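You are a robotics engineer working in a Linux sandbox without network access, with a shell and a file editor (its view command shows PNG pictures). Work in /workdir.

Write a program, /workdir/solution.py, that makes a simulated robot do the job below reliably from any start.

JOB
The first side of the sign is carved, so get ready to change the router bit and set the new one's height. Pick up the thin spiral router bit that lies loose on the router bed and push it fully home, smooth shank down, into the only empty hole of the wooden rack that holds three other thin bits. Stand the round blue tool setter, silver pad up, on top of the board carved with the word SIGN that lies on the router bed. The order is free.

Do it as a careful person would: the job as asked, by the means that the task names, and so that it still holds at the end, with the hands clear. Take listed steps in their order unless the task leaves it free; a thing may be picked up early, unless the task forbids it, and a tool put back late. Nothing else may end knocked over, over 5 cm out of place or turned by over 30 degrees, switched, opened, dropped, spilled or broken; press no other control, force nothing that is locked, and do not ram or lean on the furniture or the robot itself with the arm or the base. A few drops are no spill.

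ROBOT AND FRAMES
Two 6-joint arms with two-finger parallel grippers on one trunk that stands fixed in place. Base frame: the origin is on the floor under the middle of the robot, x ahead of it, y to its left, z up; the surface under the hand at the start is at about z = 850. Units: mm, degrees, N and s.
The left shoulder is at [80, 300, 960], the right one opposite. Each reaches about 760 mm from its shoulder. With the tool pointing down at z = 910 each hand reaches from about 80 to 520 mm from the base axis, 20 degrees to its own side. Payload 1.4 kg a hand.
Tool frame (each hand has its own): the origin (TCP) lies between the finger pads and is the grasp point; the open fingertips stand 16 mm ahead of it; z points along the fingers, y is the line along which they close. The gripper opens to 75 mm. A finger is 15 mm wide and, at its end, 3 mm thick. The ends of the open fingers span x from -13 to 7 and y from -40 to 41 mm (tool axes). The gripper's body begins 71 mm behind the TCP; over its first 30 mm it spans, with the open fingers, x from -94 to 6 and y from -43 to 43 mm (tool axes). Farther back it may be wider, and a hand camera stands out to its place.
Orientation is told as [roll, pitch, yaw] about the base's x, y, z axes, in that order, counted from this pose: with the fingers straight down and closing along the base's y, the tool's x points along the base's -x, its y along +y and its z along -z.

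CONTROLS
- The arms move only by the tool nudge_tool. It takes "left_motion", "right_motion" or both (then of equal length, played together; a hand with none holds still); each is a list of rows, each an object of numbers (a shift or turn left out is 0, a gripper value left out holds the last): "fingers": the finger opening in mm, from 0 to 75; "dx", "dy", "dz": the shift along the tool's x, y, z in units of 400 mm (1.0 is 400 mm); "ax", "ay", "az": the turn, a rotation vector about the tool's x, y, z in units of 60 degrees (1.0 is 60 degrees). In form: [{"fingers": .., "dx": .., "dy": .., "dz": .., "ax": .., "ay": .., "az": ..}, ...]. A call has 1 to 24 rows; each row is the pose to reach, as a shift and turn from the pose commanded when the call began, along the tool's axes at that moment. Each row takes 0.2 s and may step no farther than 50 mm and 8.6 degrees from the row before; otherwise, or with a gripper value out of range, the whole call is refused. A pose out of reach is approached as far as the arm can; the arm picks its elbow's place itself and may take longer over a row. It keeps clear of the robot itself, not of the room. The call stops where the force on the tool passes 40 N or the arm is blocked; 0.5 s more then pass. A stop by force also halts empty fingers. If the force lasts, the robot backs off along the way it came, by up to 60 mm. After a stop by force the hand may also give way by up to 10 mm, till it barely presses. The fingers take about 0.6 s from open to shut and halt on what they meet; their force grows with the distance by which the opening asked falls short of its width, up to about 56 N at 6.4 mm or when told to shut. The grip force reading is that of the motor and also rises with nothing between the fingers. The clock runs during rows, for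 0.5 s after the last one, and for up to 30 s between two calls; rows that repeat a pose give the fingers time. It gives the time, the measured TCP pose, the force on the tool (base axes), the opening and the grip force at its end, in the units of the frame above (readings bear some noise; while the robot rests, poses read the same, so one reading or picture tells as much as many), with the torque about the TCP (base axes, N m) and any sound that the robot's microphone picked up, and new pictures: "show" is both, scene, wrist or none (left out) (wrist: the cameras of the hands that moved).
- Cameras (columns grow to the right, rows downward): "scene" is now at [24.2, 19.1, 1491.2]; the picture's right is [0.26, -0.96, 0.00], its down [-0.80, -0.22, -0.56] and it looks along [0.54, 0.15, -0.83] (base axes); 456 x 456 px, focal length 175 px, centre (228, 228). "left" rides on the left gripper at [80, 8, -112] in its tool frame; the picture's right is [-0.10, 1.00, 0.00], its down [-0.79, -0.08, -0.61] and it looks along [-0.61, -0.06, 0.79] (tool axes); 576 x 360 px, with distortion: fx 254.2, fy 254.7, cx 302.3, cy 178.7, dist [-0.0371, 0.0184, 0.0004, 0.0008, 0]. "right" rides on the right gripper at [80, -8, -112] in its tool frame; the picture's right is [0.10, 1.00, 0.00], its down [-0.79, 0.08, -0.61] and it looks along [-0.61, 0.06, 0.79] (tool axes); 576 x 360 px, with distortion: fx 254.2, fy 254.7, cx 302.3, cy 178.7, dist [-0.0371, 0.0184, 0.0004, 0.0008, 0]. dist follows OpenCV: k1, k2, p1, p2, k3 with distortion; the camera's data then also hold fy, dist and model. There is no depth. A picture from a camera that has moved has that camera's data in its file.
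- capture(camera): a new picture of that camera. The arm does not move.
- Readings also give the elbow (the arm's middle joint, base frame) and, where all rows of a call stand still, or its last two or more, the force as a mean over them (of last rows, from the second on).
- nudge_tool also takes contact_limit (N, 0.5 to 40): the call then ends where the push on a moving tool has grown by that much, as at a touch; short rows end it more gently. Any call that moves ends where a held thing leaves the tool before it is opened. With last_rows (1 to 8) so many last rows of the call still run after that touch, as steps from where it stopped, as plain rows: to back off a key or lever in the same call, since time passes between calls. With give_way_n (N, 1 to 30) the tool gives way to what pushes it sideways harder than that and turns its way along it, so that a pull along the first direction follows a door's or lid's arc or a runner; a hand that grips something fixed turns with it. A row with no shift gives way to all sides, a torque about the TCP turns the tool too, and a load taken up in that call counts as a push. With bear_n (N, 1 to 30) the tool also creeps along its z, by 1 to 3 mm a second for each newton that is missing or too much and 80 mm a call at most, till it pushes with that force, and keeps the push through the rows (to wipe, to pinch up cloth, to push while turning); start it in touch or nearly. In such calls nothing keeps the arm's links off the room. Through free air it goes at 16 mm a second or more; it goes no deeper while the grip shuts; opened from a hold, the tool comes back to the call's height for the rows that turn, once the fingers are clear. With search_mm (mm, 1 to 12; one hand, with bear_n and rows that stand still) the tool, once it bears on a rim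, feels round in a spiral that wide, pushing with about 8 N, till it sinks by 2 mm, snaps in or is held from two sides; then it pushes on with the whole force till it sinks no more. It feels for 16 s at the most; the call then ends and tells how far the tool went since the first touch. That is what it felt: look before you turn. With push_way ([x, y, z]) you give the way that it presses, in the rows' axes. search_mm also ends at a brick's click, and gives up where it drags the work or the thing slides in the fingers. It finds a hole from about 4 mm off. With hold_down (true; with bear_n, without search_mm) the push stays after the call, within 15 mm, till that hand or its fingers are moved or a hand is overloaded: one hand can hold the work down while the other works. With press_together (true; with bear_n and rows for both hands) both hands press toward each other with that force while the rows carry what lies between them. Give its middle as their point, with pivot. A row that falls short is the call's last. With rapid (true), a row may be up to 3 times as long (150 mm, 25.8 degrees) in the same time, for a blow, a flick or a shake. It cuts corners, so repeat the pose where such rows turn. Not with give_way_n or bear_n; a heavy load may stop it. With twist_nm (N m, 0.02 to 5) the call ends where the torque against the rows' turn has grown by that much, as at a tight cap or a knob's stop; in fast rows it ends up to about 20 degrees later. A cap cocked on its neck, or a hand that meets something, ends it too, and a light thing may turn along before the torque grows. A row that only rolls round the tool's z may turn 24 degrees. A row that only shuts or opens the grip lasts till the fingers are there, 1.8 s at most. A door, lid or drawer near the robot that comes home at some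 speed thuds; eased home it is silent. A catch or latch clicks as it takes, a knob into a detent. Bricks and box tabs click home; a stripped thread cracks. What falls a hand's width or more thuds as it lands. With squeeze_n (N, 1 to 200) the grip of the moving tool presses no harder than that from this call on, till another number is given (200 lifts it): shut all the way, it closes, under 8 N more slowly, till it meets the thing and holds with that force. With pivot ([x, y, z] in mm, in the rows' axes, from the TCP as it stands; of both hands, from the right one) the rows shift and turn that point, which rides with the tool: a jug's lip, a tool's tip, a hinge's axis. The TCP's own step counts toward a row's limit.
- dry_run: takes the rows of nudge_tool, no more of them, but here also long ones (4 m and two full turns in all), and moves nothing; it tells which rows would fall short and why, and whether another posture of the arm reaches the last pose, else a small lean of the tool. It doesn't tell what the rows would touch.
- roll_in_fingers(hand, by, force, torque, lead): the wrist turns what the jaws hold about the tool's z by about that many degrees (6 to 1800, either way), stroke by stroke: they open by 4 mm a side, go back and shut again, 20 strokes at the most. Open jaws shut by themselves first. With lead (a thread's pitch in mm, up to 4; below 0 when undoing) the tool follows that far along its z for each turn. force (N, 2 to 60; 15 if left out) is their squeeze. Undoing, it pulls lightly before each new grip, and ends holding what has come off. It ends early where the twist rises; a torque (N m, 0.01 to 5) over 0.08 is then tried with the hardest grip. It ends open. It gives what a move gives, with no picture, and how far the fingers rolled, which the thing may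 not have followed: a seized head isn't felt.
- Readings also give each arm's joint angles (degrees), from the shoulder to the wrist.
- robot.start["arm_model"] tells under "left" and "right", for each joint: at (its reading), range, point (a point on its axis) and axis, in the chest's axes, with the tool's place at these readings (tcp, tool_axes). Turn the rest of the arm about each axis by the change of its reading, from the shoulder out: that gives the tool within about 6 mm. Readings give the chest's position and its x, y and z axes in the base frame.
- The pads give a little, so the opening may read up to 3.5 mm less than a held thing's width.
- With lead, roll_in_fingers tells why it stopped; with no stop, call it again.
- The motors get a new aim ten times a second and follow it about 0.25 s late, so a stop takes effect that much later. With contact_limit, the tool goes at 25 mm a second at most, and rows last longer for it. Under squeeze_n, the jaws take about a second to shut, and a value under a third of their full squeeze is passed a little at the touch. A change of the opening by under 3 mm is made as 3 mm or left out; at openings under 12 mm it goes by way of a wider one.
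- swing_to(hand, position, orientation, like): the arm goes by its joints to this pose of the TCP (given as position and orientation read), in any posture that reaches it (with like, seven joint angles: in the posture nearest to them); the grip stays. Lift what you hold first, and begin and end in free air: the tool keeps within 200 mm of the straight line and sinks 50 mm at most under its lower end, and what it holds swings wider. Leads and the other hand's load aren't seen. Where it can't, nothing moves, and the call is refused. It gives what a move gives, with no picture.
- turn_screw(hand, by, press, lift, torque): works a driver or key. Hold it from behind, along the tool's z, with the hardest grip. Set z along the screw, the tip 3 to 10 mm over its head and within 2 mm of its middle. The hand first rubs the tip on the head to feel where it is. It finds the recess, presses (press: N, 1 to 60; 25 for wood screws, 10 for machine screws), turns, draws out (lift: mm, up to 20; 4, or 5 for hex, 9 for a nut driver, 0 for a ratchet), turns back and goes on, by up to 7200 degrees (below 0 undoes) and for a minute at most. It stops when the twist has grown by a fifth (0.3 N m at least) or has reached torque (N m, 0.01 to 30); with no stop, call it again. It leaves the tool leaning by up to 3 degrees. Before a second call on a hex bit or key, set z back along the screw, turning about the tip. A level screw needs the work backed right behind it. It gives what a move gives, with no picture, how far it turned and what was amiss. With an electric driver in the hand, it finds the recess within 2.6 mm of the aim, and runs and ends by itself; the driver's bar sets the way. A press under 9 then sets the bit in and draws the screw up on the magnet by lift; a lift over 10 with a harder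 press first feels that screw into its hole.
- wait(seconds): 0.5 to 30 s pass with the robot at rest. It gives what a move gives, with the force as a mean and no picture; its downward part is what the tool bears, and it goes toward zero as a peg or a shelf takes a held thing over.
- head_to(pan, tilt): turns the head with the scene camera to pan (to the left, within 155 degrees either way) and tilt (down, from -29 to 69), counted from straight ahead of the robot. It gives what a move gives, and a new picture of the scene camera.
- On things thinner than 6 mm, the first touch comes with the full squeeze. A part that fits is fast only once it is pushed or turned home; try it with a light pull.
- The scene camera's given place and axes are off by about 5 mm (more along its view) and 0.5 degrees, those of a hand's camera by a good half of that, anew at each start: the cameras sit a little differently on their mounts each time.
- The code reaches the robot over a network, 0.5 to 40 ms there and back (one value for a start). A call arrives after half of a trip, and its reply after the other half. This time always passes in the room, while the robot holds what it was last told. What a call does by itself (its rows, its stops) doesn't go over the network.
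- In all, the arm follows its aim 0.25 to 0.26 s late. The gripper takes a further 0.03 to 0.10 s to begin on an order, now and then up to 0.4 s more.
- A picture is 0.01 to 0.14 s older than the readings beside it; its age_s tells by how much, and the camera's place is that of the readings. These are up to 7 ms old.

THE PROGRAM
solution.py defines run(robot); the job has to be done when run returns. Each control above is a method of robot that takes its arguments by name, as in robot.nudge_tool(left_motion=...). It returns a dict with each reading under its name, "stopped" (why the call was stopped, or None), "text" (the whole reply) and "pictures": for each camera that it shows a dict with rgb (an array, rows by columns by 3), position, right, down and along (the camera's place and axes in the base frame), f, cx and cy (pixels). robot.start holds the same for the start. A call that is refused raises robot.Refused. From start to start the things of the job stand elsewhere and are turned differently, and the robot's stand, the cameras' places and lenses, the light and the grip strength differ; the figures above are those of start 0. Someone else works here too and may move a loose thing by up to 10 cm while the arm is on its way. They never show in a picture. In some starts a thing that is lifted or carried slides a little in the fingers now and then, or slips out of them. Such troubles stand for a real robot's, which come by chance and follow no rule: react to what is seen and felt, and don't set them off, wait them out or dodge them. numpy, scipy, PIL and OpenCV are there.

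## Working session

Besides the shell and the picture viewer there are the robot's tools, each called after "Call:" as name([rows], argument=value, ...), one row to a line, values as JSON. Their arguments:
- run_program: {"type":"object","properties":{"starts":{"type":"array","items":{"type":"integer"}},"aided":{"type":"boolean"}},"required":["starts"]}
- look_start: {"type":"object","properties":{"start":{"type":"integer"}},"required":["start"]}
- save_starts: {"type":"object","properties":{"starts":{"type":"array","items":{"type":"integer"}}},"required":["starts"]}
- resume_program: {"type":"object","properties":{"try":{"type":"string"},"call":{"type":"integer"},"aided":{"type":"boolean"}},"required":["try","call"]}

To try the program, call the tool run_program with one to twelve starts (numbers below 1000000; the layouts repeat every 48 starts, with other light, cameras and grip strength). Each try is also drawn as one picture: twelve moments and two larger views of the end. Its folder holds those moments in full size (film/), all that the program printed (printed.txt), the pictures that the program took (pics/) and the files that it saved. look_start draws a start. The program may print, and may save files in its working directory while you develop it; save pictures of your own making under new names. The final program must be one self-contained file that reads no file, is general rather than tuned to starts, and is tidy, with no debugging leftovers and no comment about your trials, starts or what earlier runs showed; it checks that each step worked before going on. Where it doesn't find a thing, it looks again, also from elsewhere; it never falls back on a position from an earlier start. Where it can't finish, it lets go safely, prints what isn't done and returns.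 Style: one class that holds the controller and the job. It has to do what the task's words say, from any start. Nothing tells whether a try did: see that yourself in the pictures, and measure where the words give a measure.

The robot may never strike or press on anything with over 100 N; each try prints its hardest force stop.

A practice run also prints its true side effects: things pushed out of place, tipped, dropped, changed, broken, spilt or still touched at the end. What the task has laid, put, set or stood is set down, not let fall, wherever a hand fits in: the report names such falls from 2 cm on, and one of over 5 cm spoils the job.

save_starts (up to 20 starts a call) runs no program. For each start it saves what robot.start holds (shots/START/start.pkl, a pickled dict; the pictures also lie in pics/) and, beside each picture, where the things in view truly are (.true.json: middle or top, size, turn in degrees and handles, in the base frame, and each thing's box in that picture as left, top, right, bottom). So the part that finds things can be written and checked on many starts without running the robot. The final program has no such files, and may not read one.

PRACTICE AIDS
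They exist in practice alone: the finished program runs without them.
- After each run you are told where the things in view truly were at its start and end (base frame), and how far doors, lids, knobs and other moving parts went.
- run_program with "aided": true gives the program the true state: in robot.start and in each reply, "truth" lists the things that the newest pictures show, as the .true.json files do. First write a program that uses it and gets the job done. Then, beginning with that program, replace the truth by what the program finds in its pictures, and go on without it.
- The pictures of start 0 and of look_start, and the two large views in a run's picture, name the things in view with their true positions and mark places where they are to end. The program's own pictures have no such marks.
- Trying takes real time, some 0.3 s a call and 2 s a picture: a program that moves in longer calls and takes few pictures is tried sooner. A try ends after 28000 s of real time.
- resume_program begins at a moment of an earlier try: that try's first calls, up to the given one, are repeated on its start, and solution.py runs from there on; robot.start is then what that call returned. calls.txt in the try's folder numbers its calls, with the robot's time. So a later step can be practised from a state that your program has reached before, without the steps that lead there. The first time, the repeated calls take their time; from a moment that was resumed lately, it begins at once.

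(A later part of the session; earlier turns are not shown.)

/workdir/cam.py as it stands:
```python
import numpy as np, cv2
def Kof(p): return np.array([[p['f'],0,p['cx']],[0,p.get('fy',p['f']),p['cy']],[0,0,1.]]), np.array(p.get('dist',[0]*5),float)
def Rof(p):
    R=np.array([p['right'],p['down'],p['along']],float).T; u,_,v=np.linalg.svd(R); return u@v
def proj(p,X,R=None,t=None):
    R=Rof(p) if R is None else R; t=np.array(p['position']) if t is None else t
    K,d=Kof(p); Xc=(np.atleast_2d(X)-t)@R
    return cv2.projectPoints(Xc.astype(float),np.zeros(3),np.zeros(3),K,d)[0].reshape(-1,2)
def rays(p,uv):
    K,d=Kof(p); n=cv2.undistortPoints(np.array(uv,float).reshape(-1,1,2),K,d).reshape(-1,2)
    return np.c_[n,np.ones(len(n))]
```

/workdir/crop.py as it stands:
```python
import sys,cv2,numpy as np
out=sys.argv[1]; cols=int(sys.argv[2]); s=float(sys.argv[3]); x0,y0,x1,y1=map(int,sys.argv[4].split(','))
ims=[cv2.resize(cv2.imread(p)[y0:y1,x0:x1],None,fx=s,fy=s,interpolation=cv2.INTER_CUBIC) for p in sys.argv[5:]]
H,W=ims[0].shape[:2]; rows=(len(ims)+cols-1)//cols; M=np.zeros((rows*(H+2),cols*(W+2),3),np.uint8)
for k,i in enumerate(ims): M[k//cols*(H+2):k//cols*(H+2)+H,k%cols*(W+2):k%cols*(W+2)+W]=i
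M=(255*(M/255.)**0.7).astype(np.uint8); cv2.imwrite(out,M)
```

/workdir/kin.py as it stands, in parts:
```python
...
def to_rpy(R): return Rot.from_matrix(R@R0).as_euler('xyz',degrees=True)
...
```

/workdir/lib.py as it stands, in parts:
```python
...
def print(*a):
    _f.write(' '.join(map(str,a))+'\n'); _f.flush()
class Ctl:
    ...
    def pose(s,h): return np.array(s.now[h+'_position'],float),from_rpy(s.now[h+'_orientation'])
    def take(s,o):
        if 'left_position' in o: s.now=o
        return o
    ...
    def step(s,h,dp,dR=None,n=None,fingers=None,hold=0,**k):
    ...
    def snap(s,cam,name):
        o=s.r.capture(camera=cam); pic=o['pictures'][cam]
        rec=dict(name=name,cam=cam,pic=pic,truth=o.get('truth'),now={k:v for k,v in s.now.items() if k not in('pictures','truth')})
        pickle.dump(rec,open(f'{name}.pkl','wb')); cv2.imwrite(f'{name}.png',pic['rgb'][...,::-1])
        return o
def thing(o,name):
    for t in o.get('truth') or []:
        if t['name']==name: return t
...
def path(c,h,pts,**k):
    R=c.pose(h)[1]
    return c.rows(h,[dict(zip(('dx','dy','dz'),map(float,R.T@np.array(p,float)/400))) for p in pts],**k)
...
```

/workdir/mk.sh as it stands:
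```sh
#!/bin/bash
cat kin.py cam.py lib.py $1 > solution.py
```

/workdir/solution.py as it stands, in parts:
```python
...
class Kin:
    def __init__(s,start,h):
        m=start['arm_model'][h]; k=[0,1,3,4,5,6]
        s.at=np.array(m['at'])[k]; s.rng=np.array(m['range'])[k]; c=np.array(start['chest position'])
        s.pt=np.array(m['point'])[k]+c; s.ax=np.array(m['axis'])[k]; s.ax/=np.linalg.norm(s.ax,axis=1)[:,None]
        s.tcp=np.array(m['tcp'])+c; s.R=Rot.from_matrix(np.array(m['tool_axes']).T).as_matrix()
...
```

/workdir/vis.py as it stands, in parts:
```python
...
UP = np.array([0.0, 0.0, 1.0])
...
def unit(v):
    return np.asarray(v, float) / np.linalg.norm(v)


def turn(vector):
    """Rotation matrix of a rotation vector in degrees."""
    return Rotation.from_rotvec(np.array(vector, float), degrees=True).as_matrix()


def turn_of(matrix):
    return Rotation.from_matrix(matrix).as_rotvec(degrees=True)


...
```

```bash
cd /workdir && cat runs/013_start3/log.txt | cut -c1-200; python crop.py v/a.png 5 2 220,40,390,220 runs/013_start3/b{0,1,2,3,4}.png
```

```text
0 tcp [ 424.7 -268.2  918.6] [ -1.1  50.  119. ] F [0.2, 0.6, 2.4] bit ([427.0, -278.0, 901.0], -173.0, 176, [882.0, 920.0]) rack ([430.0, -320.0, 860.0], 180.0, 0)
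up tcp [ 421.9 -270.1  920.8] [  1.3  50.  120.8] F [-0.9, 0.8, -4.1] bit ([424.0, -280.0, 902.0], -173.0, 178, [883.0, 922.0]) rack ([430.0, -320.0, 860.0], 180.0, 0)
tilted tcp [ 429.4 -281.2  926.8] [  1.   30.7 120.1] F [0.4, 0.9, -1.6] bit ([431.0, -285.0, 906.0], -172.0, 161, [888.0, 925.0]) rack ([430.0, -320.0, 860.0], 180.0, 0)
aim [-4.9 13.8 -4. ] tcp [ 424.9 -269.   926.8] [  0.4  30.7 119.8] F [-2.4, -3.0, 0.1] bit ([426.0, -274.0, 906.0], -172.0, 161, [887.0, 925.0]) rack ([430.0, -320.0, 860.0], 180.0, 0)
aim [ 0.1  2.8 -4. ] tcp [ 424.8 -266.6  924.4] [  0.5  30.6 120. ] F [-3.3, -3.5, -0.2] bit ([426.0, -271.0, 904.0], -172.0, 161, [885.0, 922.0]) rack ([430.0, -320.0, 860.0], 180.0, 0)
aim [ 0.1 -0.2 -2. ] tcp [ 426.  -266.2  923.3] [  0.3  30.7 119.9] F [-2.9, -1.2, 1.4] bit ([427.0, -271.0, 902.0], -172.0, 161, [884.0, 921.0]) rack ([430.0, -320.0, 860.0], 180.0, 0)
down -13.6 3.1 tcp [ 427.7 -265.7  923. ] [ -0.4  30.7 119.5] F [0.1, 1.0, 1.1] bit ([429.0, -270.0, 902.0], -172.0, 161, [884.0, 921.0]) rack ([430.0, -320.0, 860.0], 180.0, 0)
down -13.6 3.1 tcp [ 427.3 -266.1  921.3] [ -0.4  30.7 119.4] F [-0.8, 0.1, 2.1] bit ([429.0, -270.0, 901.0], -172.0, 161, [882.0, 919.0]) rack ([430.0, -320.0, 860.0], 180.0, 0)
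down -14.1 2.3 tcp [ 426.4 -266.8  919.4] [ -0.4  30.7 119.4] F [0.9, 1.3, 0.3] bit ([428.0, -270.0, 899.0], -172.0, 161, [881.0, 918.0]) rack ([430.0, -320.0, 860.0], 180.0, 0)
down -14.1 2.3 tcp [ 426.2 -266.7  917.4] [ -0.6  30.7 119.3] F [-0.2, 0.3, 1.8] bit ([428.0, -270.0, 897.0], -172.0, 161, [878.0, 915.0]) rack ([430.0, -320.0, 860.0], 180.0, 0)
down -13.7 0.9 tcp [ 425.  -267.6  915.2] [ -0.5  30.7 119.3] F [0.8, 0.9, 0.7] bit ([427.0, -271.0, 894.0], -172.0, 161, [876.0, 913.0]) rack ([430.0, -320.0, 860.0], 180.0, 0)
down -14.2 0.0 tcp [ 424.7 -267.9  912.9] [ -0.5  30.7 119.3] F [-0.2, 1.1, 1.2] bit ([426.0, -271.0, 892.0], -172.0, 161, [874.0, 911.0]) rack ([430.0, -320.0, 860.0], 180.0, 0)
down -13.7 0.9 tcp [ 425.4 -267.6  911.5] [ -0.7  30.7 119.2] F [-0.6, 0.9, 1.7] bit ([427.0, -271.0, 891.0], -172.0, 161, [872.0, 910.0]) rack ([430.0, -320.0, 860.0], 180.0, 0)
down -13.7 0.9 tcp [ 425.2 -268.3  909.9] [ -0.7  30.7 119.2] F [-3.0, -0.2, 0.9] bit ([427.0, -271.0, 889.0], -172.0, 161, [871.0, 908.0]) rack ([430.0, -320.0, 860.0], 180.0, 0)
down -14.1 0.9 tcp [ 425.7 -268.   908.9] [ -0.7  30.8 119.2] F [1.7, 1.0, 2.9] bit ([427.0, -271.0, 888.0], -172.0, 160, [870.0, 907.0]) rack ([430.0, -320.0, 860.0], 180.0, 0)
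press tcp [ 426.3 -268.8  908.1] [ -1.   31.2 119. ] F [0.5, 1.7, 4.1] bit ([427.0, -271.0, 888.0], -171.0, 159, [870.0, 907.0]) rack ([430.0, -320.0, 860.0], 180.0, 0)
drag -13.3 1.3 tcp [ 426.6 -269.3  908. ] [ -1.   31.4 119.2] F [0.0, 2.8, 2.9] bit ([428.0, -272.0, 888.0], -170.0, 158, [870.0, 906.0]) rack ([430.0, -320.0, 860.0], 180.0, 0)
drag -12.6 1.6 tcp [ 427.7 -270.8  907.7] [ -1.1  31.4 119.2] F [0.6, 1.0, 3.7] bit ([429.0, -273.0, 888.0], -170.0, 156, [870.0, 906.0]) rack ([430.0, -320.0, 860.0], 180.0, 0)
drag -12.6 1.1 tcp [ 428.4 -272.1  907. ] [ -1.1  31.5 119.2] F [4.2, 3.8, 3.4] bit ([429.0, -274.0, 888.0], -169.0, 153, [870.0, 906.0]) rack ([430.0, -320.0, 860.0], 180.0, 0)
drag -12.9 1.1 tcp [ 428.6 -273.1  906.6] [ -1.1  31.6 119.3] F [1.8, 4.3, 4.3] bit ([429.0, -274.0, 887.0], -169.0, 152, [870.0, 905.0]) rack ([430.0, -320.0, 860.0], 180.0, 0)
drag -11.2 1.0 tcp [ 429.2 -274.9  906.1] [ -1.2  31.7 119.2] F [2.5, 3.6, 3.7] bit ([430.0, -276.0, 887.0], -168.0, 150, [870.0, 905.0]) rack ([430.0, -320.0, 860.0], 180.0, 0)
drag -11.2 0.5 tcp [ 429.7 -276.5  905.4] [ -1.2  31.7 119.3] F [2.2, 3.2, 3.1] bit ([430.0, -277.0, 887.0], -168.0, 147, [870.0, 904.0]) rack ([430.0, -320.0, 860.0], 180.0, 0)
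drag -10.1 0.9 tcp [ 430.4 -277.7  904.6] [ -1.2  31.7 119.3] F [2.9, 3.4, 2.5] bit ([431.0, -278.0, 887.0], -167.0, 146, [870.0, 903.0]) rack ([430.0, -321.0, 860.0], 180.0, 0)
drag -9.5 0.4 tcp [ 430.8 -279.   904.8] [ -1.2  31.7 119.3] F [2.1, 2.9, 2.0] bit ([431.0, -279.0, 887.0], -167.0, 145, [870.0, 903.0]) rack ([431.0, -321.0, 860.0], 180.0, 0)
drag -8.2 0.7 tcp [ 431.1 -279.9  904.5] [ -1.2  31.7 119.3] F [1.9, 3.9, 2.5] bit ([432.0, -280.0, 886.0], -167.0, 145, [870.0, 903.0]) rack ([431.0, -321.0, 860.0], 180.0, 0)
drag -7.6 0.2 tcp [ 431.8 -281.5  904.3] [ -1.1  31.7 119.4] F [2.6, 3.8, 2.1] bit ([432.0, -281.0, 886.0], -167.0, 144, [870.0, 903.0]) rack ([431.0, -322.0, 860.0], 180.0, 0)
drag -5.0 -0.4 tcp [ 432.3 -283.9  903.7] [ -1.1  31.6 119.3] F [3.4, 3.1, 2.2] bit ([433.0, -284.0, 886.0], -166.0, 142, [870.0, 902.0]) rack ([431.0, -322.0, 860.0], 180.0, 0)
drag -5.0 -0.4 tcp [ 432.5 -284.3  903.6] [ -1.1  31.6 119.4] F [2.6, 3.6, 2.3] bit ([433.0, -284.0, 886.0], -166.0, 142, [870.0, 902.0]) rack ([431.0, -323.0, 860.0], 180.0, 0)
drag -3.3 -1.4 tcp [ 433.  -285.9  903.7] [ -1.   31.6 119.4] F [1.8, 2.6, 1.8] bit ([433.0, -286.0, 886.0], -166.0, 142, [870.0, 902.0]) rack ([431.0, -323.0, 860.0], 180.0, 0)
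drag -1.9 -1.0 tcp [ 433.5 -287.4  903.7] [ -0.9  31.5 119.5] F [0.2, 2.3, 2.0] bit ([434.0, -287.0, 886.0], -166.0, 142, [870.0, 902.0]) rack ([431.0, -324.0, 860.0], 180.0, 0)
straight tcp [ 434.3 -287.7  903.5] [ -1.3  32.6 119.4] F [1.9, 1.7, 3.1] bit ([435.0, -288.0, 886.0], -165.0, 142, [870.0, 902.0]) rack ([432.0, -325.0, 860.0], 180.0, 0)
straight tcp [ 434.  -287.4  903.6] [ -1.6  34.1 119.2] F [0.8, -0.5, 2.5] bit ([434.0, -289.0, 886.0], -166.0, 144, [870.0, 903.0]) rack ([432.0, -325.0, 860.0], 179.0, 0)
straight tcp [ 433.1 -287.4  903.7] [ -1.7  36.4 119. ] F [0.3, -0.2, 2.7] bit ([434.0, -290.0, 887.0], -166.0, 146, [870.0, 903.0]) rack ([432.0, -325.0, 860.0], 179.0, 0)
straight tcp [ 432.7 -286.3  904. ] [ -1.5  38.5 119.1] F [-0.3, 0.0, 3.2] bit ([434.0, -290.0, 887.0], -166.0, 148, [870.0, 904.0]) rack ([432.0, -325.0, 860.0], 179.0, 0)
straight tcp [ 432.6 -286.7  904. ] [ -1.8  40.6 118.6] F [-3.5, -1.4, 4.3] bit ([433.0, -290.0, 887.0], -167.0, 150, [870.0, 905.0]) rack ([432.0, -326.0, 860.0], 179.0, 0)
straight tcp [ 432.6 -285.4  904.2] [ -2.3  43.1 118.2] F [-1.0, -0.1, 4.6] bit ([434.0, -290.0, 888.0], -167.0, 152, [870.0, 905.0]) rack ([433.0, -326.0, 860.0], 179.0, 0)
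straight tcp [ 432.5 -285.2  904.4] [ -2.2  45.5 118.3] F [2.0, 2.2, 3.9] bit ([434.0, -290.0, 888.0], -167.0, 155, [870.0, 906.0]) rack ([433.0, -327.0, 860.0], 179.0, 0)
straight tcp [ 432.6 -284.2  904.2] [ -2.2  47.6 118.5] F [-0.4, 1.1, 4.2] bit ([434.0, -290.0, 888.0], -167.0, 157, [870.0, 906.0]) rack ([433.0, -327.0, 860.0], 179.0, 0)
straight tcp [ 431.9 -283.2  904.1] [ -2.9  49.9 117.8] F [-0.2, 0.1, 4.3] bit ([433.0, -289.0, 888.0], -168.0, 159, [870.0, 907.0]) rack ([433.0, -327.0, 860.0], 179.0, 0)
straight tcp [ 431.5 -282.   904.1] [ -2.9  52.3 117.7] F [0.3, 0.4, 4.0] bit ([433.0, -289.0, 888.0], -168.0, 161, [870.0, 907.0]) rack ([433.0, -327.0, 860.0], 179.0, 0)
push tcp [ 431.7 -282.3  904. ] [ -3.   52.4 117.6] F [-0.4, 1.0, 4.9] bit ([433.0, -289.0, 888.0], -168.0, 161, [870.0, 907.0]) rack ([433.0, -327.0, 860.0], 179.0, 0)
push tcp [ 431.6 -282.   903.9] [ -3.   52.8 117.6] F [-1.0, 0.2, 4.9] bit ([433.0, -289.0, 888.0], -168.0, 161, [870.0, 907.0]) rack ([433.0, -327.0, 860.0], 179.0, 0)
push tcp [ 432.3 -282.5  903.4] [ -3.1  53.4 117.4] F [0.4, 0.3, 6.3] bit ([434.0, -289.0, 888.0], -168.0, 161, [870.0, 907.0]) rack ([434.0, -327.0, 860.0], 179.0, 0)
push tcp [ 432.3 -282.8  903.2] [ -3.5  53.6 117.1] F [-0.2, 0.4, 5.6] bit ([434.0, -289.0, 888.0], -168.0, 160, [870.0, 907.0]) rack ([434.0, -327.0, 860.0], 179.0, 0)
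push tcp [ 432.6 -283.1  902.2] [ -3.7  54.2 116.9] F [-2.2, -2.2, 6.6] bit ([434.0, -290.0, 888.0], -169.0, 159, [870.0, 907.0]) rack ([434.0, -328.0, 860.0], 179.0, 0)
push tcp [ 432.9 -283.5  901.9] [ -4.   54.5 116.6] F [0.2, 1.0, 6.0] bit ([434.0, -290.0, 888.0], -169.0, 159, [870.0, 906.0]) rack ([434.0, -328.0, 860.0], 179.0, 0)
push tcp [ 433.4 -283.6  901.5] [ -4.1  55.  116.4] F [-0.9, -0.5, 6.5] bit ([435.0, -290.0, 888.0], -169.0, 158, [870.0, 906.0]) rack ([434.0, -328.0, 860.0], 179.0, 0)
push tcp [ 433.6 -283.8  901.2] [ -4.4  55.2 116.2] F [-0.5, 0.2, 7.8] bit ([435.0, -291.0, 888.0], -170.0, 157, [870.0, 906.0]) rack ([434.0, -328.0, 860.0], 179.0, 0)
```

View /workdir/v/a.png

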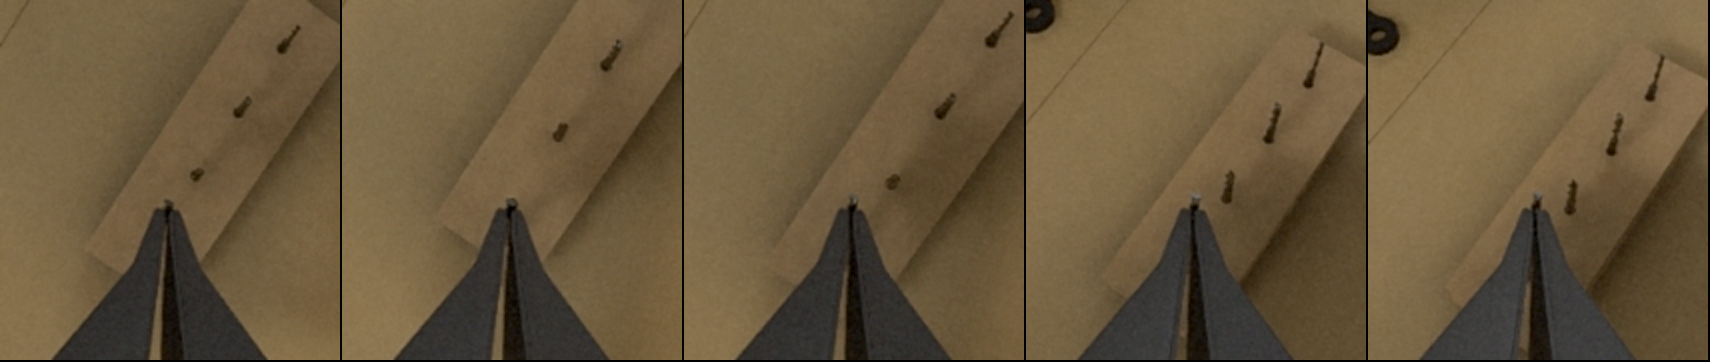

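```bash
cd /workdir && cat >> lib.py <<'E'
def rep(c,tag):
    o=c.now; t=thing(o,'spiral router bit'); k=thing(o,'bit rack'); p,R=c.pose('right')
    print(tag,'tcp',p,to_rpy(R),'F',o['right_wrist_force'],'bit',t and (t['centre'],t['yaw'],t['tilt'],t['foot_top_z']),'rack',k and (k['centre'],k['yaw'],k['tilt']))
def piv(c,d,ang,n,pv):
    p,R=c.pose('right'); d=R.T@np.array(d,float)
    rows=[dict(zip(('dx','dy','dz','ax','ay','az'),map(float,np.r_[d/400,0,ang/60,0]*i/n))) for i in range(1,n+1)]
    return c.rows('right',rows,pivot=[float(x) for x in pv])
E
cat > e5.py <<'E'
def run(robot):
    c=Ctl(robot); h='right'; c.take(robot.wait(seconds=.5))
    H=np.array([430,-278,870.]); pv=np.array([5.6,0,16])+30*np.array([-.77,0,.64]); pc=np.array([5.6,0,16])+11*np.array([-.77,0,.64])
    E=[]
    def raw(v): p,R=c.pose(h); return p+R@v
    def cal(): E.append(np.array(thing(c.now,'spiral router bit')['centre'])-raw(pc))
    def tip(): return raw(pv)+np.mean(E[-30:],0)
    cal(); rng=np.random.default_rng(0); depth=0
    for k in range(24):
        path(c,h,[[0,0,8],[0,0,16],[0,0,22]]); cal()
        c.step(h,(H-tip())*[1,1,0]*.5+[0,0,-6],n=3); cal()
        for i in range(20):
            e=H-tip()
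            if e[2]>-1.5: break
            c.step(h,np.r_[.6*e[:2],-min(2,-e[2]*.6)],n=2); cal()
        t0=tip()-H
        c.step(h,[0,0,-5],n=5); t1=tip()-H
        rep(c,f'{k} {i} hover {t0} end {t1}')
        if t1[2]<-1.7:
            for j in range(6): c.step(h,[0,0,-2],n=2); rep(c,'  in')
            c.snap(h,'in'); break
E
./mk.sh e5.py
```

```text
(no output)
```

Call:
resume_program(try="runs/008_start3", call=17, aided=true)

```text
start 3: the program ran to its end; ended at 245 s after 223 calls; force stops 0; side effects: bit is still touched; picture: runs/014_start3/film.png
truly, at the start (base frame, mm): spiral router bit middle [419.0, -180.0, 852.0], turned 90.0 degrees; front bit rack hole top [430.0, -278.0, 854.0], turned 180.0 degrees; tool setter middle [409.0, 127.0, 858.0], turned 33.0 degrees; carved sign middle [485.0, 397.0, 856.0], turned 77.0 degrees; engraving router bit middle [430.0, -306.0, 873.0], turned 180.0 degrees; bit rack middle [430.0, -320.0, 860.0], turned 180.0 degrees; ball-nose router bit middle [430.0, -334.0, 873.0], turned 180.0 degrees; tool setter pad middle [409.0, 127.0, 868.0], slid to -0.0 (shut 0.0, open 3.0); forward jog key middle [570.0, -453.0, 903.0], slid to -0.0 (shut 0.0, open 3.0); collet spanner middle [623.0, -348.0, 852.0], turned 0.0 degrees; locating pin middle [560.0, -125.0, 876.0], turned -90.0 degrees; hold-down clamp middle [611.0, 171.0, 860.0], turned 91.0 degrees; locating pin middle [590.0, -125.0, 876.0], turned -90.0 degrees; down jog key middle [566.0, -508.0, 903.0], slid to -0.0 (shut 0.0, open 3.0); right jog key middle [595.0, -480.0, 903.0], slid to -0.0 (shut 0.0, open 3.0); back jog key middle [620.0, -453.0, 903.0], slid to -0.0 (shut 0.0, open 3.0)
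truly, at the end (base frame, mm): spiral router bit middle [431.0, -277.0, 889.0], turned -169.0 degrees; tool setter middle [409.0, 127.0, 858.0], turned 33.0 degrees; carved sign middle [485.0, 397.0, 856.0], turned 77.0 degrees; engraving router bit middle [432.0, -310.0, 873.0], turned 180.0 degrees; bit rack middle [432.0, -324.0, 860.0], turned 180.0 degrees; ball-nose router bit middle [432.0, -338.0, 873.0], turned 180.0 degrees; fine router bit middle [432.0, -366.0, 873.0], turned 180.0 degrees; tool setter pad middle [409.0, 127.0, 868.0], slid to -0.0 (shut 0.0, open 3.0); locating pin middle [560.0, -125.0, 876.0], turned -90.0 degrees; collet spanner middle [623.0, -348.0, 852.0], turned 0.0 degrees; pin block middle [605.0, -125.0, 860.0], turned -90.0 degrees; hold-down clamp middle [611.0, 171.0, 860.0], turned 91.0 degrees; right jog key middle [595.0, -480.0, 903.0], slid to -0.0 (shut 0.0, open 3.0); marker pen middle [694.0, -228.0, 859.0], turned -84.0 degrees; home key middle [649.0, -453.0, 903.0], slid to -0.0 (shut 0.0, open 3.0); program dial middle [585.0, -565.0, 909.0], turned to 180.0 degrees (shut 0.0, open 180.0)
truly, parts that move: tool setter pad slides from 0 (shut) to 3 (open) mm: -0 at the start, -0 to -0 on the way, -0 at the end; forward jog key slides from 0 (shut) to 3 (open) mm: -0 at the start, -0 to -0 on the way, -0 at the end; down jog key slides from 0 (shut) to 3 (open) mm: -0 at the start, -0 to -0 on the way, -0 at the end; right jog key slides from 0 (shut) to 3 (open) mm: -0 at the start, -0 to -0 on the way, -0 at the end; back jog key slides from 0 (shut) to 3 (open) mm: -0 at the start, -0 to -0 on the way, -0 at the end; home key slides from 0 (shut) to 3 (open) mm: -0 at the start, -0 to -0 on the way, -0 at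 the end; program dial turns from 0 (shut) to 180 (open) degrees: 180 at the start, 180 to 180 on the way, 180 at the end
```

```bash
cd /workdir && cat $(ls -d runs/* | tail -1)/log.txt | cut -c1-240
```

```text
0 14 hover [ 0.  -0.4  1.3] end [ 0.6 -1.  -0.2] tcp [ 427.5 -268.7  906.5] [ -1.5  50.5 118.7] F [-1.1, -0.5, 2.8] bit ([430.0, -280.0, 889.0], -173.0, 176, [870.0, 908.0]) rack ([430.0, -320.0, 860.0], 180.0, 0)
1 7 hover [0.6 0.5 0.1] end [ 1.   0.2 -0.2] tcp [ 427.6 -266.8  906.4] [ -1.5  51.1 118.6] F [0.0, -0.1, 3.1] bit ([431.0, -279.0, 889.0], -173.0, 176, [870.0, 908.0]) rack ([430.0, -320.0, 860.0], 180.0, 0)
2 6 hover [ 0.4 -0.3  0.5] end [ 1.   0.6 -0.1] tcp [ 427.8 -265.9  906.4] [ -1.1  51.2 118.9] F [-0.5, -0.1, 3.4] bit ([431.0, -278.0, 889.0], -172.0, 176, [870.0, 908.0]) rack ([430.0, -320.0, 860.0], 180.0, 0)
3 6 hover [-0.2 -0.4  0. ] end [ 0.4  0.1 -0.2] tcp [ 427.  -266.   906.3] [ -1.4  51.3 118.7] F [-1.3, -2.9, 3.6] bit ([430.0, -278.0, 889.0], -172.0, 176, [870.0, 908.0]) rack ([430.0, -321.0, 860.0], -180.0, 0)
4 6 hover [ 0.8 -0.1  0. ] end [ 1.1 -0.  -0.1] tcp [ 427.8 -266.1  906.5] [ -1.3  51.2 118.7] F [0.1, 0.2, 3.0] bit ([431.0, -277.0, 889.0], -172.0, 176, [870.0, 908.0]) rack ([429.0, -321.0, 860.0], -179.0, 0)
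5 6 hover [0.3 0.1 1. ] end [0.3 0.3 0. ] tcp [ 427.  -266.1  906.6] [ -1.3  51.2 118.8] F [-1.5, 0.2, 4.5] bit ([430.0, -277.0, 889.0], -172.0, 176, [870.0, 908.0]) rack ([429.0, -322.0, 860.0], -179.0, 0)
6 6 hover [-0.2  0.3  0.1] end [ 0.3 -0.1 -0.1] tcp [ 427.  -266.7  906.5] [ -1.2  51.3 118.9] F [-0.3, 0.6, 3.2] bit ([430.0, -277.0, 889.0], -171.0, 176, [870.0, 908.0]) rack ([429.0, -322.0, 860.0], -179.0, 0)
7 6 hover [ 1.1  1.  -0.2] end [ 1.6  0.7 -0.4] tcp [ 428.2 -266.4  906.2] [ -1.4  51.2 118.7] F [0.5, 2.4, 2.9] bit ([431.0, -277.0, 889.0], -171.0, 176, [870.0, 908.0]) rack ([430.0, -322.0, 860.0], -179.0, 0)
8 6 hover [0.2 0.5 0.5] end [ 0.8 -0.2 -0.3] tcp [ 427.4 -267.4  906.3] [ -1.5  51.3 118.6] F [0.1, 0.7, 2.9] bit ([430.0, -277.0, 889.0], -171.0, 176, [870.0, 908.0]) rack ([430.0, -322.0, 860.0], -179.0, 0)
9 5 hover [0.6 0.8 1.4] end [-0.1  0.3 -0.2] tcp [ 426.8 -267.1  906.5] [ -1.   51.1 119.1] F [-0.4, 0.2, 3.3] bit ([430.0, -278.0, 889.0], -171.0, 176, [870.0, 908.0]) rack ([430.0, -322.0, 860.0], -179.0, 0)
10 6 hover [1.3 0.9 1.4] end [ 0.4  0.2 -0.3] tcp [ 427.2 -267.4  906.3] [ -1.4  51.1 118.8] F [-0.1, -0.3, 4.0] bit ([430.0, -278.0, 889.0], -171.0, 176, [870.0, 908.0]) rack ([430.0, -322.0, 860.0], -179.0, 0)
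11 6 hover [ 0.1 -0.1  0.4] end [ 0.5 -0.4 -0.2] tcp [ 427.3 -268.   906.4] [ -1.4  51.2 118.7] F [-0.8, 0.7, 3.1] bit ([430.0, -278.0, 889.0], -170.0, 176, [870.0, 908.0]) rack ([430.0, -322.0, 860.0], -179.0, 0)
12 6 hover [1.5 0.6 1.1] end [ 2.2  0.8 -0.5] tcp [ 428.9 -266.8  906. ] [ -1.6  51.2 118.6] F [-0.1, 0.1, 4.0] bit ([432.0, -277.0, 889.0], -170.0, 176, [870.0, 908.0]) rack ([430.0, -323.0, 860.0], -179.0, 0)
13 6 hover [0.5 0.3 1.2] end [ 0.9  0.8 -0.1] tcp [ 427.7 -266.8  906.4] [ -1.5  51.1 118.7] F [-0.2, 0.2, 2.9] bit ([431.0, -278.0, 889.0], -170.0, 176, [870.0, 908.0]) rack ([430.0, -323.0, 860.0], -179.0, 0)
14 6 hover [1.3 0.4 1.1] end [ 1.7  0.5 -0.1] tcp [ 428.5 -266.9  906.4] [ -1.4  51.1 118.7] F [-0.6, -0.5, 3.6] bit ([431.0, -277.0, 889.0], -170.0, 176, [870.0, 908.0]) rack ([430.0, -323.0, 860.0], -180.0, 0)
15 6 hover [0.1 0.3 0.1] end [ 0.6 -0.  -0. ] tcp [ 427.3 -267.3  906.4] [ -1.5  51.2 118.6] F [-0.3, -0.3, 4.3] bit ([430.0, -278.0, 889.0], -170.0, 176, [870.0, 908.0]) rack ([431.0, -323.0, 860.0], -180.0, 0)
16 6 hover [0.9 0.1 0.1] end [ 1.2  0.2 -0.2] tcp [ 427.9 -266.9  906.3] [ -1.4  51.2 118.7] F [0.5, 0.8, 3.8] bit ([431.0, -278.0, 889.0], -170.0, 176, [870.0, 908.0]) rack ([431.0, -323.0, 860.0], -180.0, 0)
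17 6 hover [1.3 0.5 0.1] end [ 1.5  0.3 -0.1] tcp [ 428.2 -266.8  906.4] [ -1.4  51.2 118.7] F [0.0, -0.3, 3.5] bit ([431.0, -277.0, 889.0], -170.0, 176, [870.0, 908.0]) rack ([431.0, -323.0, 860.0], -180.0, 0)
18 5 hover [1.1 0.3 0.7] end [ 1.7  0.3 -0.2] tcp [ 428.5 -266.8  906.3] [ -1.4  51.1 118.7] F [-0.5, 0.7, 3.3] bit ([431.0, -277.0, 889.0], -169.0, 176, [870.0, 908.0]) rack ([431.0, -323.0, 860.0], -180.0, 0)
19 6 hover [0.6 0.3 0.7] end [ 0.3 -0.5 -0.1] tcp [ 427.  -267.5  906.4] [ -1.5  51.2 118.6] F [-0.1, 0.5, 3.8] bit ([430.0, -278.0, 889.0], -169.0, 176, [870.0, 908.0]) rack ([431.0, -323.0, 860.0], -180.0, 0)
20 6 hover [0.5 0.8 0.9] end [ 1.1 -0.  -0.1] tcp [ 427.9 -266.9  906.3] [ -1.3  51.3 118.8] F [-0.3, 0.4, 3.8] bit ([431.0, -278.0, 889.0], -169.0, 176, [870.0, 908.0]) rack ([432.0, -324.0, 860.0], -180.0, 0)
21 6 hover [0.4 0.2 0.6] end [ 0.6  0.  -0.1] tcp [ 427.4 -266.9  906.3] [ -1.4  51.3 118.7] F [-0.6, -0.2, 3.5] bit ([430.0, -278.0, 889.0], -169.0, 176, [870.0, 908.0]) rack ([432.0, -324.0, 860.0], 180.0, 0)
22 5 hover [ 0.2 -0.2  0.8] end [1.4 0.6 0. ] tcp [ 428.2 -266.6  906.5] [ -1.7  51.1 118.5] F [-0.2, -0.1, 3.5] bit ([431.0, -277.0, 889.0], -169.0, 176, [870.0, 908.0]) rack ([432.0, -324.0, 860.0], 180.0, 0)
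23 6 hover [0.7 0.4 0.9] end [ 1.3  0.3 -0.4] tcp [ 428.2 -267.   906.1] [ -1.5  51.1 118.6] F [-0.9, 0.9, 4.4] bit ([431.0, -277.0, 889.0], -169.0, 176, [870.0, 908.0]) rack ([432.0, -324.0, 860.0], 180.0, 0)
```

```bash
cd /workdir && cat > motion.py <<'E'


TOOL_DOWN = np.diag([-1.0, 1.0, -1.0])
JOINTS = [0, 1, 3, 4, 5, 6]
JOINT_MARGIN = np.array([5.0, 5.0, 19.0, 4.0, 5.0, 5.0])
FINGERTIP = np.array([5.6, 0.0, 16.0])


def tool_axes(heading, lean, roll=0.0):
    """The tool leaning toward a heading, with its camera behind and below (roll 0) or on top (roll 180)."""
    return Rotation.from_euler("ZYZ", [heading, -lean, roll], degrees=True).as_matrix() @ TOOL_DOWN


def level(heading):
    return np.array([np.cos(np.radians(heading)), np.sin(np.radians(heading)), 0.0])


def heading_of(v):
    return float(np.degrees(np.arctan2(v[1], v[0])))


def arm_model(start, hand):
    m, chest = start["arm_model"][hand], np.array(start["chest position"], float)
    pick = lambda key: np.array(m[key], float)[JOINTS]
    return dict(at=pick("at"), low=pick("range")[:, 0] + JOINT_MARGIN, high=pick("range")[:, 1] - JOINT_MARGIN.clip(0, 5),
                point=pick("point") + chest, axis=np.array([unit(a) for a in pick("axis")]), tcp=np.array(m["tcp"]) + chest,
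                R=Rotation.from_matrix(np.array(m["tool_axes"]).T).as_matrix())


def forward(arm, q):
    """Place and axes of the tool at these joint angles, and its Jacobian."""
    R, t, points, axes = np.eye(3), np.zeros(3), [], []
    for point, axis, r in zip(arm["point"], arm["axis"], turn(arm["axis"] * (q - arm["at"])[:, None])):
        points.append(R @ point + t)
        axes.append(R @ axis)
        t, R = t + R @ (point - r @ point), R @ r
    p = R @ arm["tcp"] + t
    return p, R @ arm["R"], np.vstack([np.cross(axes, p - np.array(points)).T, 200 * np.array(axes).T])


def inverse(arm, p, R, q=None):
    """Joint angles that bring the tool to this pose, or None."""
    q = np.array(arm["at"] if q is None else q, float)
    for _ in range(40):
        at, axes, J = forward(arm, q)
        error = np.r_[p - at, 200 * np.radians(turn_of(R @ axes.T))]
        if np.linalg.norm(error) < 0.2:
            return q
        step = np.degrees(np.linalg.solve(J.T @ J + 100 * np.eye(6), J.T @ error))
        q = np.clip(q + step * min(1, 25 / np.abs(step).max()), arm["low"], arm["high"])
    return None


class Trouble(Exception):
    pass


class Base:
    def __init__(self, robot):
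        self.robot, self.now = robot, robot.start
        self.arms = {hand: arm_model(robot.start, hand) for hand in ("left", "right")}

    def pose(self, hand):
        R = Rotation.from_euler("xyz", self.now[hand + "_orientation"], degrees=True).as_matrix() @ TOOL_DOWN
        return np.array(self.now[hand + "_position"], float), R

    def point(self, hand, offset=FINGERTIP):
        p, R = self.pose(hand)
        return p + R @ offset

    def joints(self, hand):
        return np.array(self.now[hand + "_joint angles"], float)[JOINTS]

    def follow(self, hand, poses, fingers=None, **options):
        """Takes the tool through poses that lie a row apart; tells whether it got through without a stop."""
        p0, R0 = self.pose(hand)
        for first in range(0, len(poses), 24):
            rows = []
            for p, R in poses[first:first + 24]:
                values = np.r_[R0.T @ (p - p0) / 400, turn_of(R0.T @ R) / 60]
                rows.append(dict(zip(("dx", "dy", "dz", "ax", "ay", "az"), map(float, values))))
                if fingers is not None:
                    rows[-1]["fingers"] = float(fingers)
            self.now = self.robot.nudge_tool(**{hand + "_motion": rows}, **options)
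            if self.now["stopped"]:
                return False
            p0, R0 = p, R
        return True

    def shift(self, hand, by, rotate=(0, 0, 0), about=FINGERTIP, pace=30.0, **options):
        """Moves a point of the tool in a straight line and turns the tool about it."""
        p, R = self.pose(hand)
        by, rotate = np.array(by, float), np.array(rotate, float)
        count = int(max(1, np.ceil(np.linalg.norm(by) / pace), np.ceil(np.linalg.norm(rotate) / min(6, pace))))
        poses = []
        for part in np.arange(1, count + 1) / count:
            axes = turn(rotate * part) @ R
            poses.append((p + R @ about + by * part - axes @ about, axes))
        return self.follow(hand, poses, **options)

    def steer(self, hand, place, R, about=FINGERTIP, **options):
        return self.shift(hand, place - self.point(hand, about), turn_of(R @ self.pose(hand)[1].T), about, **options)

    def reach(self, hand, place, R, about=FINGERTIP):
        return inverse(self.arms[hand], place - R @ about, R)

    def travel(self, hand, place, R, about=FINGERTIP, **options):
        """Goes by the joints, on an arch where the direct way would dip, then takes up what is left."""
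        arm, q0, q1 = self.arms[hand], self.joints(hand), self.reach(hand, place, R, about)
        if q1 is None:
            raise Trouble("a place is out of the %s hand's reach" % hand)
        parts = np.linspace(0, 1, 121)
        way = [forward(arm, q0 + (q1 - q0) * s)[:2] for s in parts]
        (p0, R0), (m0, M0) = self.pose(hand), way[0]
        way = [(p + (p0 - m0) * (1 - s), turn(turn_of(R0 @ M0.T) * (1 - s)) @ axes) for s, (p, axes) in zip(parts, way)]
        poses, last = [], way[0]
        for here, ahead in zip(way[1:], way[2:] + [None]):
            if ahead is None or np.linalg.norm(ahead[0] - last[0]) > 32 or np.linalg.norm(turn_of(ahead[1] @ last[1].T)) > 7.5:
                poses.append(here)
                last = here
        return self.follow(hand, poses, **options) and self.steer(hand, place, R, about)

    def grip(self, hand, opening, **options):
        self.follow(hand, [self.pose(hand)] * 4, fingers=opening, **options)
        return self.now[hand + "_grip_width"]
E
cat > dev.py <<'E'

import pickle, time, builtins
_f=open('log.txt','w')
np.set_printoptions(precision=1,suppress=True,linewidth=220)
def log(*a):
    _f.write(' '.join(map(str,a))+'\n'); _f.flush()
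def thing(o,name):
    for t in o.get('truth') or []:
        if t['name']==name: return t
def rep(c,tag,h='right'):
    o=c.now; t=thing(o,'spiral router bit'); k=thing(o,'bit rack')
    log(tag,'ft',c.point(h),np.array(o[h+'_orientation']),'w',o[h+'_grip_width'],'F',np.array(o[h+'_wrist_force']),'bit',t and (*map(int,t['centre']),t['tilt'],int(t['foot_top_z'][0])),'rack',k and (*map(int,k['centre'][:2]),int(k['yaw'])),(o['stopped'] or '')[:40])
def snap(c,cam,name):
    o=c.robot.capture(camera=cam); pic=o['pictures'][cam]
    pickle.dump(dict(name=name,cam=cam,pic=pic,truth=o.get('truth'),now={k:v for k,v in c.now.items() if k not in('pictures','truth')}),open(f'{name}.pkl','wb')); cv2.imwrite(f'{name}.png',pic['rgb'][...,::-1])
    return o
E
cat > mk2.sh <<'E'
#!/bin/bash
cat vis.py motion.py dev.py $1 > solution.py
E
chmod +x mk2.sh
cat > last.sh <<'E'
#!/bin/bash
ls -d /workdir/runs/* | sort | tail -1
E
chmod +x last.sh
cat > e6.py <<'E'
def run(robot):
    robot.start['arm_model']=pickle.load(open('/workdir/shots/3/start.pkl','rb'))['arm_model'] if 'arm_model' not in robot.start else robot.start['arm_model']
    c=Base(robot); h='right'; c.now=robot.wait(seconds=.5)
    a=level(-60); c.shift(h,[0,0,30]); R=tool_axes(-60,52,180)
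    c.travel(h,np.array([430,-190,900.]),R); snap(c,h,'p0'); rep(c,'over')
    for i in range(16):
        z=c.point(h)[2]; c.shift(h,[0,0,-3],pace=1.5); rep(c,'down')
        if i>2 and z-c.point(h)[2]<1: break
    P=c.point(h); th0=0; be0=52
    for th in range(6,61,6):
        be=52-17*th/60
        f=lambda t:30*(-a*np.sin(np.radians(t))+UP*np.cos(np.radians(t)))
        c.shift(h,f(th)-f(th0),turn_of(tool_axes(-60,be,180)@tool_axes(-60,be0,180).T),pace=1.5); th0,be0=th,be; rep(c,f'arc {th} {be:.0f}')
        if th%12==0: snap(c,h,f'p{th//12}')
    c.shift(h,[0,0,60]); rep(c,'up'); snap(c,h,'p6')
    c.travel(h,np.array([430,-278,925.]),tool_axes(0,25)); rep(c,'over'); snap(c,h,'p7')
E
./mk2.sh e6.py; python -c "import solution"
```

```text
(no output)
```

Call:
resume_program(try="runs/008_start3", call=17, aided=true)

```text
start 3: the program ran to its end; ended at 43 s after 31 calls; force stops 0; side effects: bit is still touched; picture: runs/015_start3/film.png
truly, at the start (base frame, mm): spiral router bit middle [419.0, -180.0, 852.0], turned 90.0 degrees; front bit rack hole top [430.0, -278.0, 854.0], turned 180.0 degrees; tool setter middle [409.0, 127.0, 858.0], turned 33.0 degrees; carved sign middle [485.0, 397.0, 856.0], turned 77.0 degrees; engraving router bit middle [430.0, -306.0, 873.0], turned 180.0 degrees; bit rack middle [430.0, -320.0, 860.0], turned 180.0 degrees; ball-nose router bit middle [430.0, -334.0, 873.0], turned 180.0 degrees; tool setter pad middle [409.0, 127.0, 868.0], slid to -0.0 (shut 0.0, open 3.0); forward jog key middle [570.0, -453.0, 903.0], slid to -0.0 (shut 0.0, open 3.0); collet spanner middle [623.0, -348.0, 852.0], turned 0.0 degrees; locating pin middle [560.0, -125.0, 876.0], turned -90.0 degrees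; hold-down clamp middle [611.0, 171.0, 860.0], turned 91.0 degrees; locating pin middle [590.0, -125.0, 876.0], turned -90.0 degrees; down jog key middle [566.0, -508.0, 903.0], slid to -0.0 (shut 0.0, open 3.0); right jog key middle [595.0, -480.0, 903.0], slid to -0.0 (shut 0.0, open 3.0); back jog key middle [620.0, -453.0, 903.0], slid to -0.0 (shut 0.0, open 3.0)
truly, at the end (base frame, mm): spiral router bit middle [441.0, -275.0, 927.0], turned 85.0 degrees; front bit rack hole top [430.0, -278.0, 854.0], turned 180.0 degrees; tool setter middle [409.0, 127.0, 858.0], turned 33.0 degrees; carved sign middle [485.0, 397.0, 856.0], turned 77.0 degrees; engraving router bit middle [430.0, -306.0, 873.0], turned 180.0 degrees; ball-nose router bit middle [430.0, -334.0, 873.0], turned 180.0 degrees; bit rack middle [430.0, -320.0, 860.0], turned 180.0 degrees; fine router bit middle [430.0, -362.0, 873.0], turned 180.0 degrees; tool setter pad middle [409.0, 127.0, 868.0], slid to -0.0 (shut 0.0, open 3.0); locating pin middle [560.0, -125.0, 876.0], turned -90.0 degrees; left jog key middle [595.0, -426.0, 903.0], slid to -0.0 (shut 0.0, open 3.0); forward jog key middle [570.0, -453.0, 903.0], slid to -0.0 (shut 0.0, open 3.0); collet spanner middle [623.0, -348.0, 852.0], turned 0.0 degrees; locating pin middle [590.0, -125.0, 876.0], turned -90.0 degrees; pin block middle [605.0, -125.0, 860.0], turned -90.0 degrees; wing nut middle [609.0, 171.0, 876.0], turned -90.0 degrees
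truly, parts that move: tool setter pad slides from 0 (shut) to 3 (open) mm: -0 at the start, -0 to -0 on the way, -0 at the end; forward jog key slides from 0 (shut) to 3 (open) mm: -0 at the start, -0 to -0 on the way, -0 at the end; down jog key slides from 0 (shut) to 3 (open) mm: -0 at the start, -0 to -0 on the way, -0 at the end; right jog key slides from 0 (shut) to 3 (open) mm: -0 at the start, -0 to -0 on the way, -0 at the end; back jog key slides from 0 (shut) to 3 (open) mm: -0 at the start, -0 to -0 on the way, -0 at the end; home key slides from 0 (shut) to 3 (open) mm: -0 at the start, -0 to -0 on the way, -0 at the end; left jog key slides from 0 (shut) to 3 (open) mm: -0 at the start, -0 to -0 on the way, -0 at the end
```

```bash
cd /workdir && L=$(./last.sh); cat $L/log.txt | cut -c1-200; python crop.py v/a.png 4 2 210,20,400,220 $L/p?.png
```

```text
over ft [ 431.  -190.3  900.5] [  0.3  52.2 120.1] w 1.4 F [-3.1 -4.9  1.1] bit (426, -188, 885, 177, 866) rack (430, -320, 180) 
down ft [ 431.2 -189.7  898.4] [  0.   52.2 119.9] w 1.4 F [-0.7 -2.5  1.9] bit (426, -187, 883, 177, 864) rack (430, -320, 180) 
down ft [ 431.9 -189.2  896. ] [ -0.1  52.2 119.8] w 1.4 F [-0.4 -2.3  1.4] bit (427, -187, 881, 176, 862) rack (430, -320, 180) 
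down ft [ 432.5 -188.9  892.7] [ -0.4  52.2 119.6] w 1.4 F [1.  2.9 1.8] bit (427, -186, 877, 176, 858) rack (430, -320, 180) 
down ft [ 433.2 -188.1  890.9] [ -0.8  52.1 119.3] w 1.4 F [-0.4  0.5  1.2] bit (428, -185, 876, 176, 857) rack (430, -320, 180) 
down ft [ 432.6 -188.4  888.2] [ -0.5  52.2 119.4] w 1.4 F [-1.1 -0.8  2.4] bit (427, -186, 873, 176, 854) rack (430, -320, 180) 
down ft [ 432.6 -188.3  888.1] [ -0.6  52.2 119.4] w 1.4 F [-0.8 -1.3  4.1] bit (427, -186, 873, 176, 854) rack (430, -320, 180) 
arc 6 50 ft [ 432.6 -188.   888. ] [ -0.3  52.1 119.8] w 1.4 F [-1.  -2.3  1.4] bit (428, -185, 873, 176, 854) rack (430, -320, 180) 
arc 12 49 ft [ 432.4 -186.6  886. ] [  0.3  51.1 120.5] w 1.4 F [2.8 2.  0.5] bit (427, -184, 871, 177, 852) rack (430, -320, 180) 
arc 18 47 ft [ 430.8 -185.4  883.7] [  0.5  49.7 120.6] w 1.4 F [1.3 0.5 0.7] bit (426, -182, 869, 177, 850) rack (430, -320, 180) 
arc 24 45 ft [ 429.2 -183.9  883.6] [  0.5  48.5 120.6] w 1.4 F [ 1.5 -0.5 -0.6] bit (424, -180, 869, 177, 850) rack (430, -320, 180) 
arc 30 44 ft [ 427.8 -181.6  883.1] [  0.1  46.8 120.3] w 1.4 F [3.4 3.6 0.7] bit (423, -178, 869, 176, 850) rack (430, -320, 180) 
arc 36 42 ft [ 426.3 -180.6  883. ] [  0.6  45.8 120.6] w 1.4 F [ 0.2 -0.8  0.7] bit (422, -177, 869, 175, 850) rack (430, -320, 180) 
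arc 42 40 ft [ 425.1 -177.9  882.7] [  0.4  43.8 120.4] w 1.4 F [0.8 0.8 0. ] bit (420, -174, 869, 174, 850) rack (430, -320, 180) 
arc 48 38 ft [ 424.3 -176.   882.4] [  0.2  42.6 120.3] w 1.4 F [2.6 2.7 0.9] bit (419, -172, 869, 173, 850) rack (430, -320, 180) 
arc 54 37 ft [ 424. -175.  882.] [  0.3  41.5 120.4] w 1.4 F [2.5 1.  2.3] bit (419, -171, 869, 172, 850) rack (430, -320, 180) 
arc 60 35 ft [ 423.9 -174.9  881.7] [  0.4  40.1 120.8] w 1.4 F [3.4 3.3 2.1] bit (419, -170, 869, 171, 850) rack (430, -320, 180) 
up ft [ 420.5 -171.6  922.9] [  0.6  36.4 120.6] w 1.4 F [-0.8  0.6 -3.4] bit (414, -163, 909, 167, 890) rack (430, -320, 180) 
over ft [ 430.  -277.   924.3] [  0.5 -24.9  -0.2] w 1.4 F [4.5 0.3 0.8] bit (441, -275, 927, 104, 920) rack (430, -320, 180) 
```

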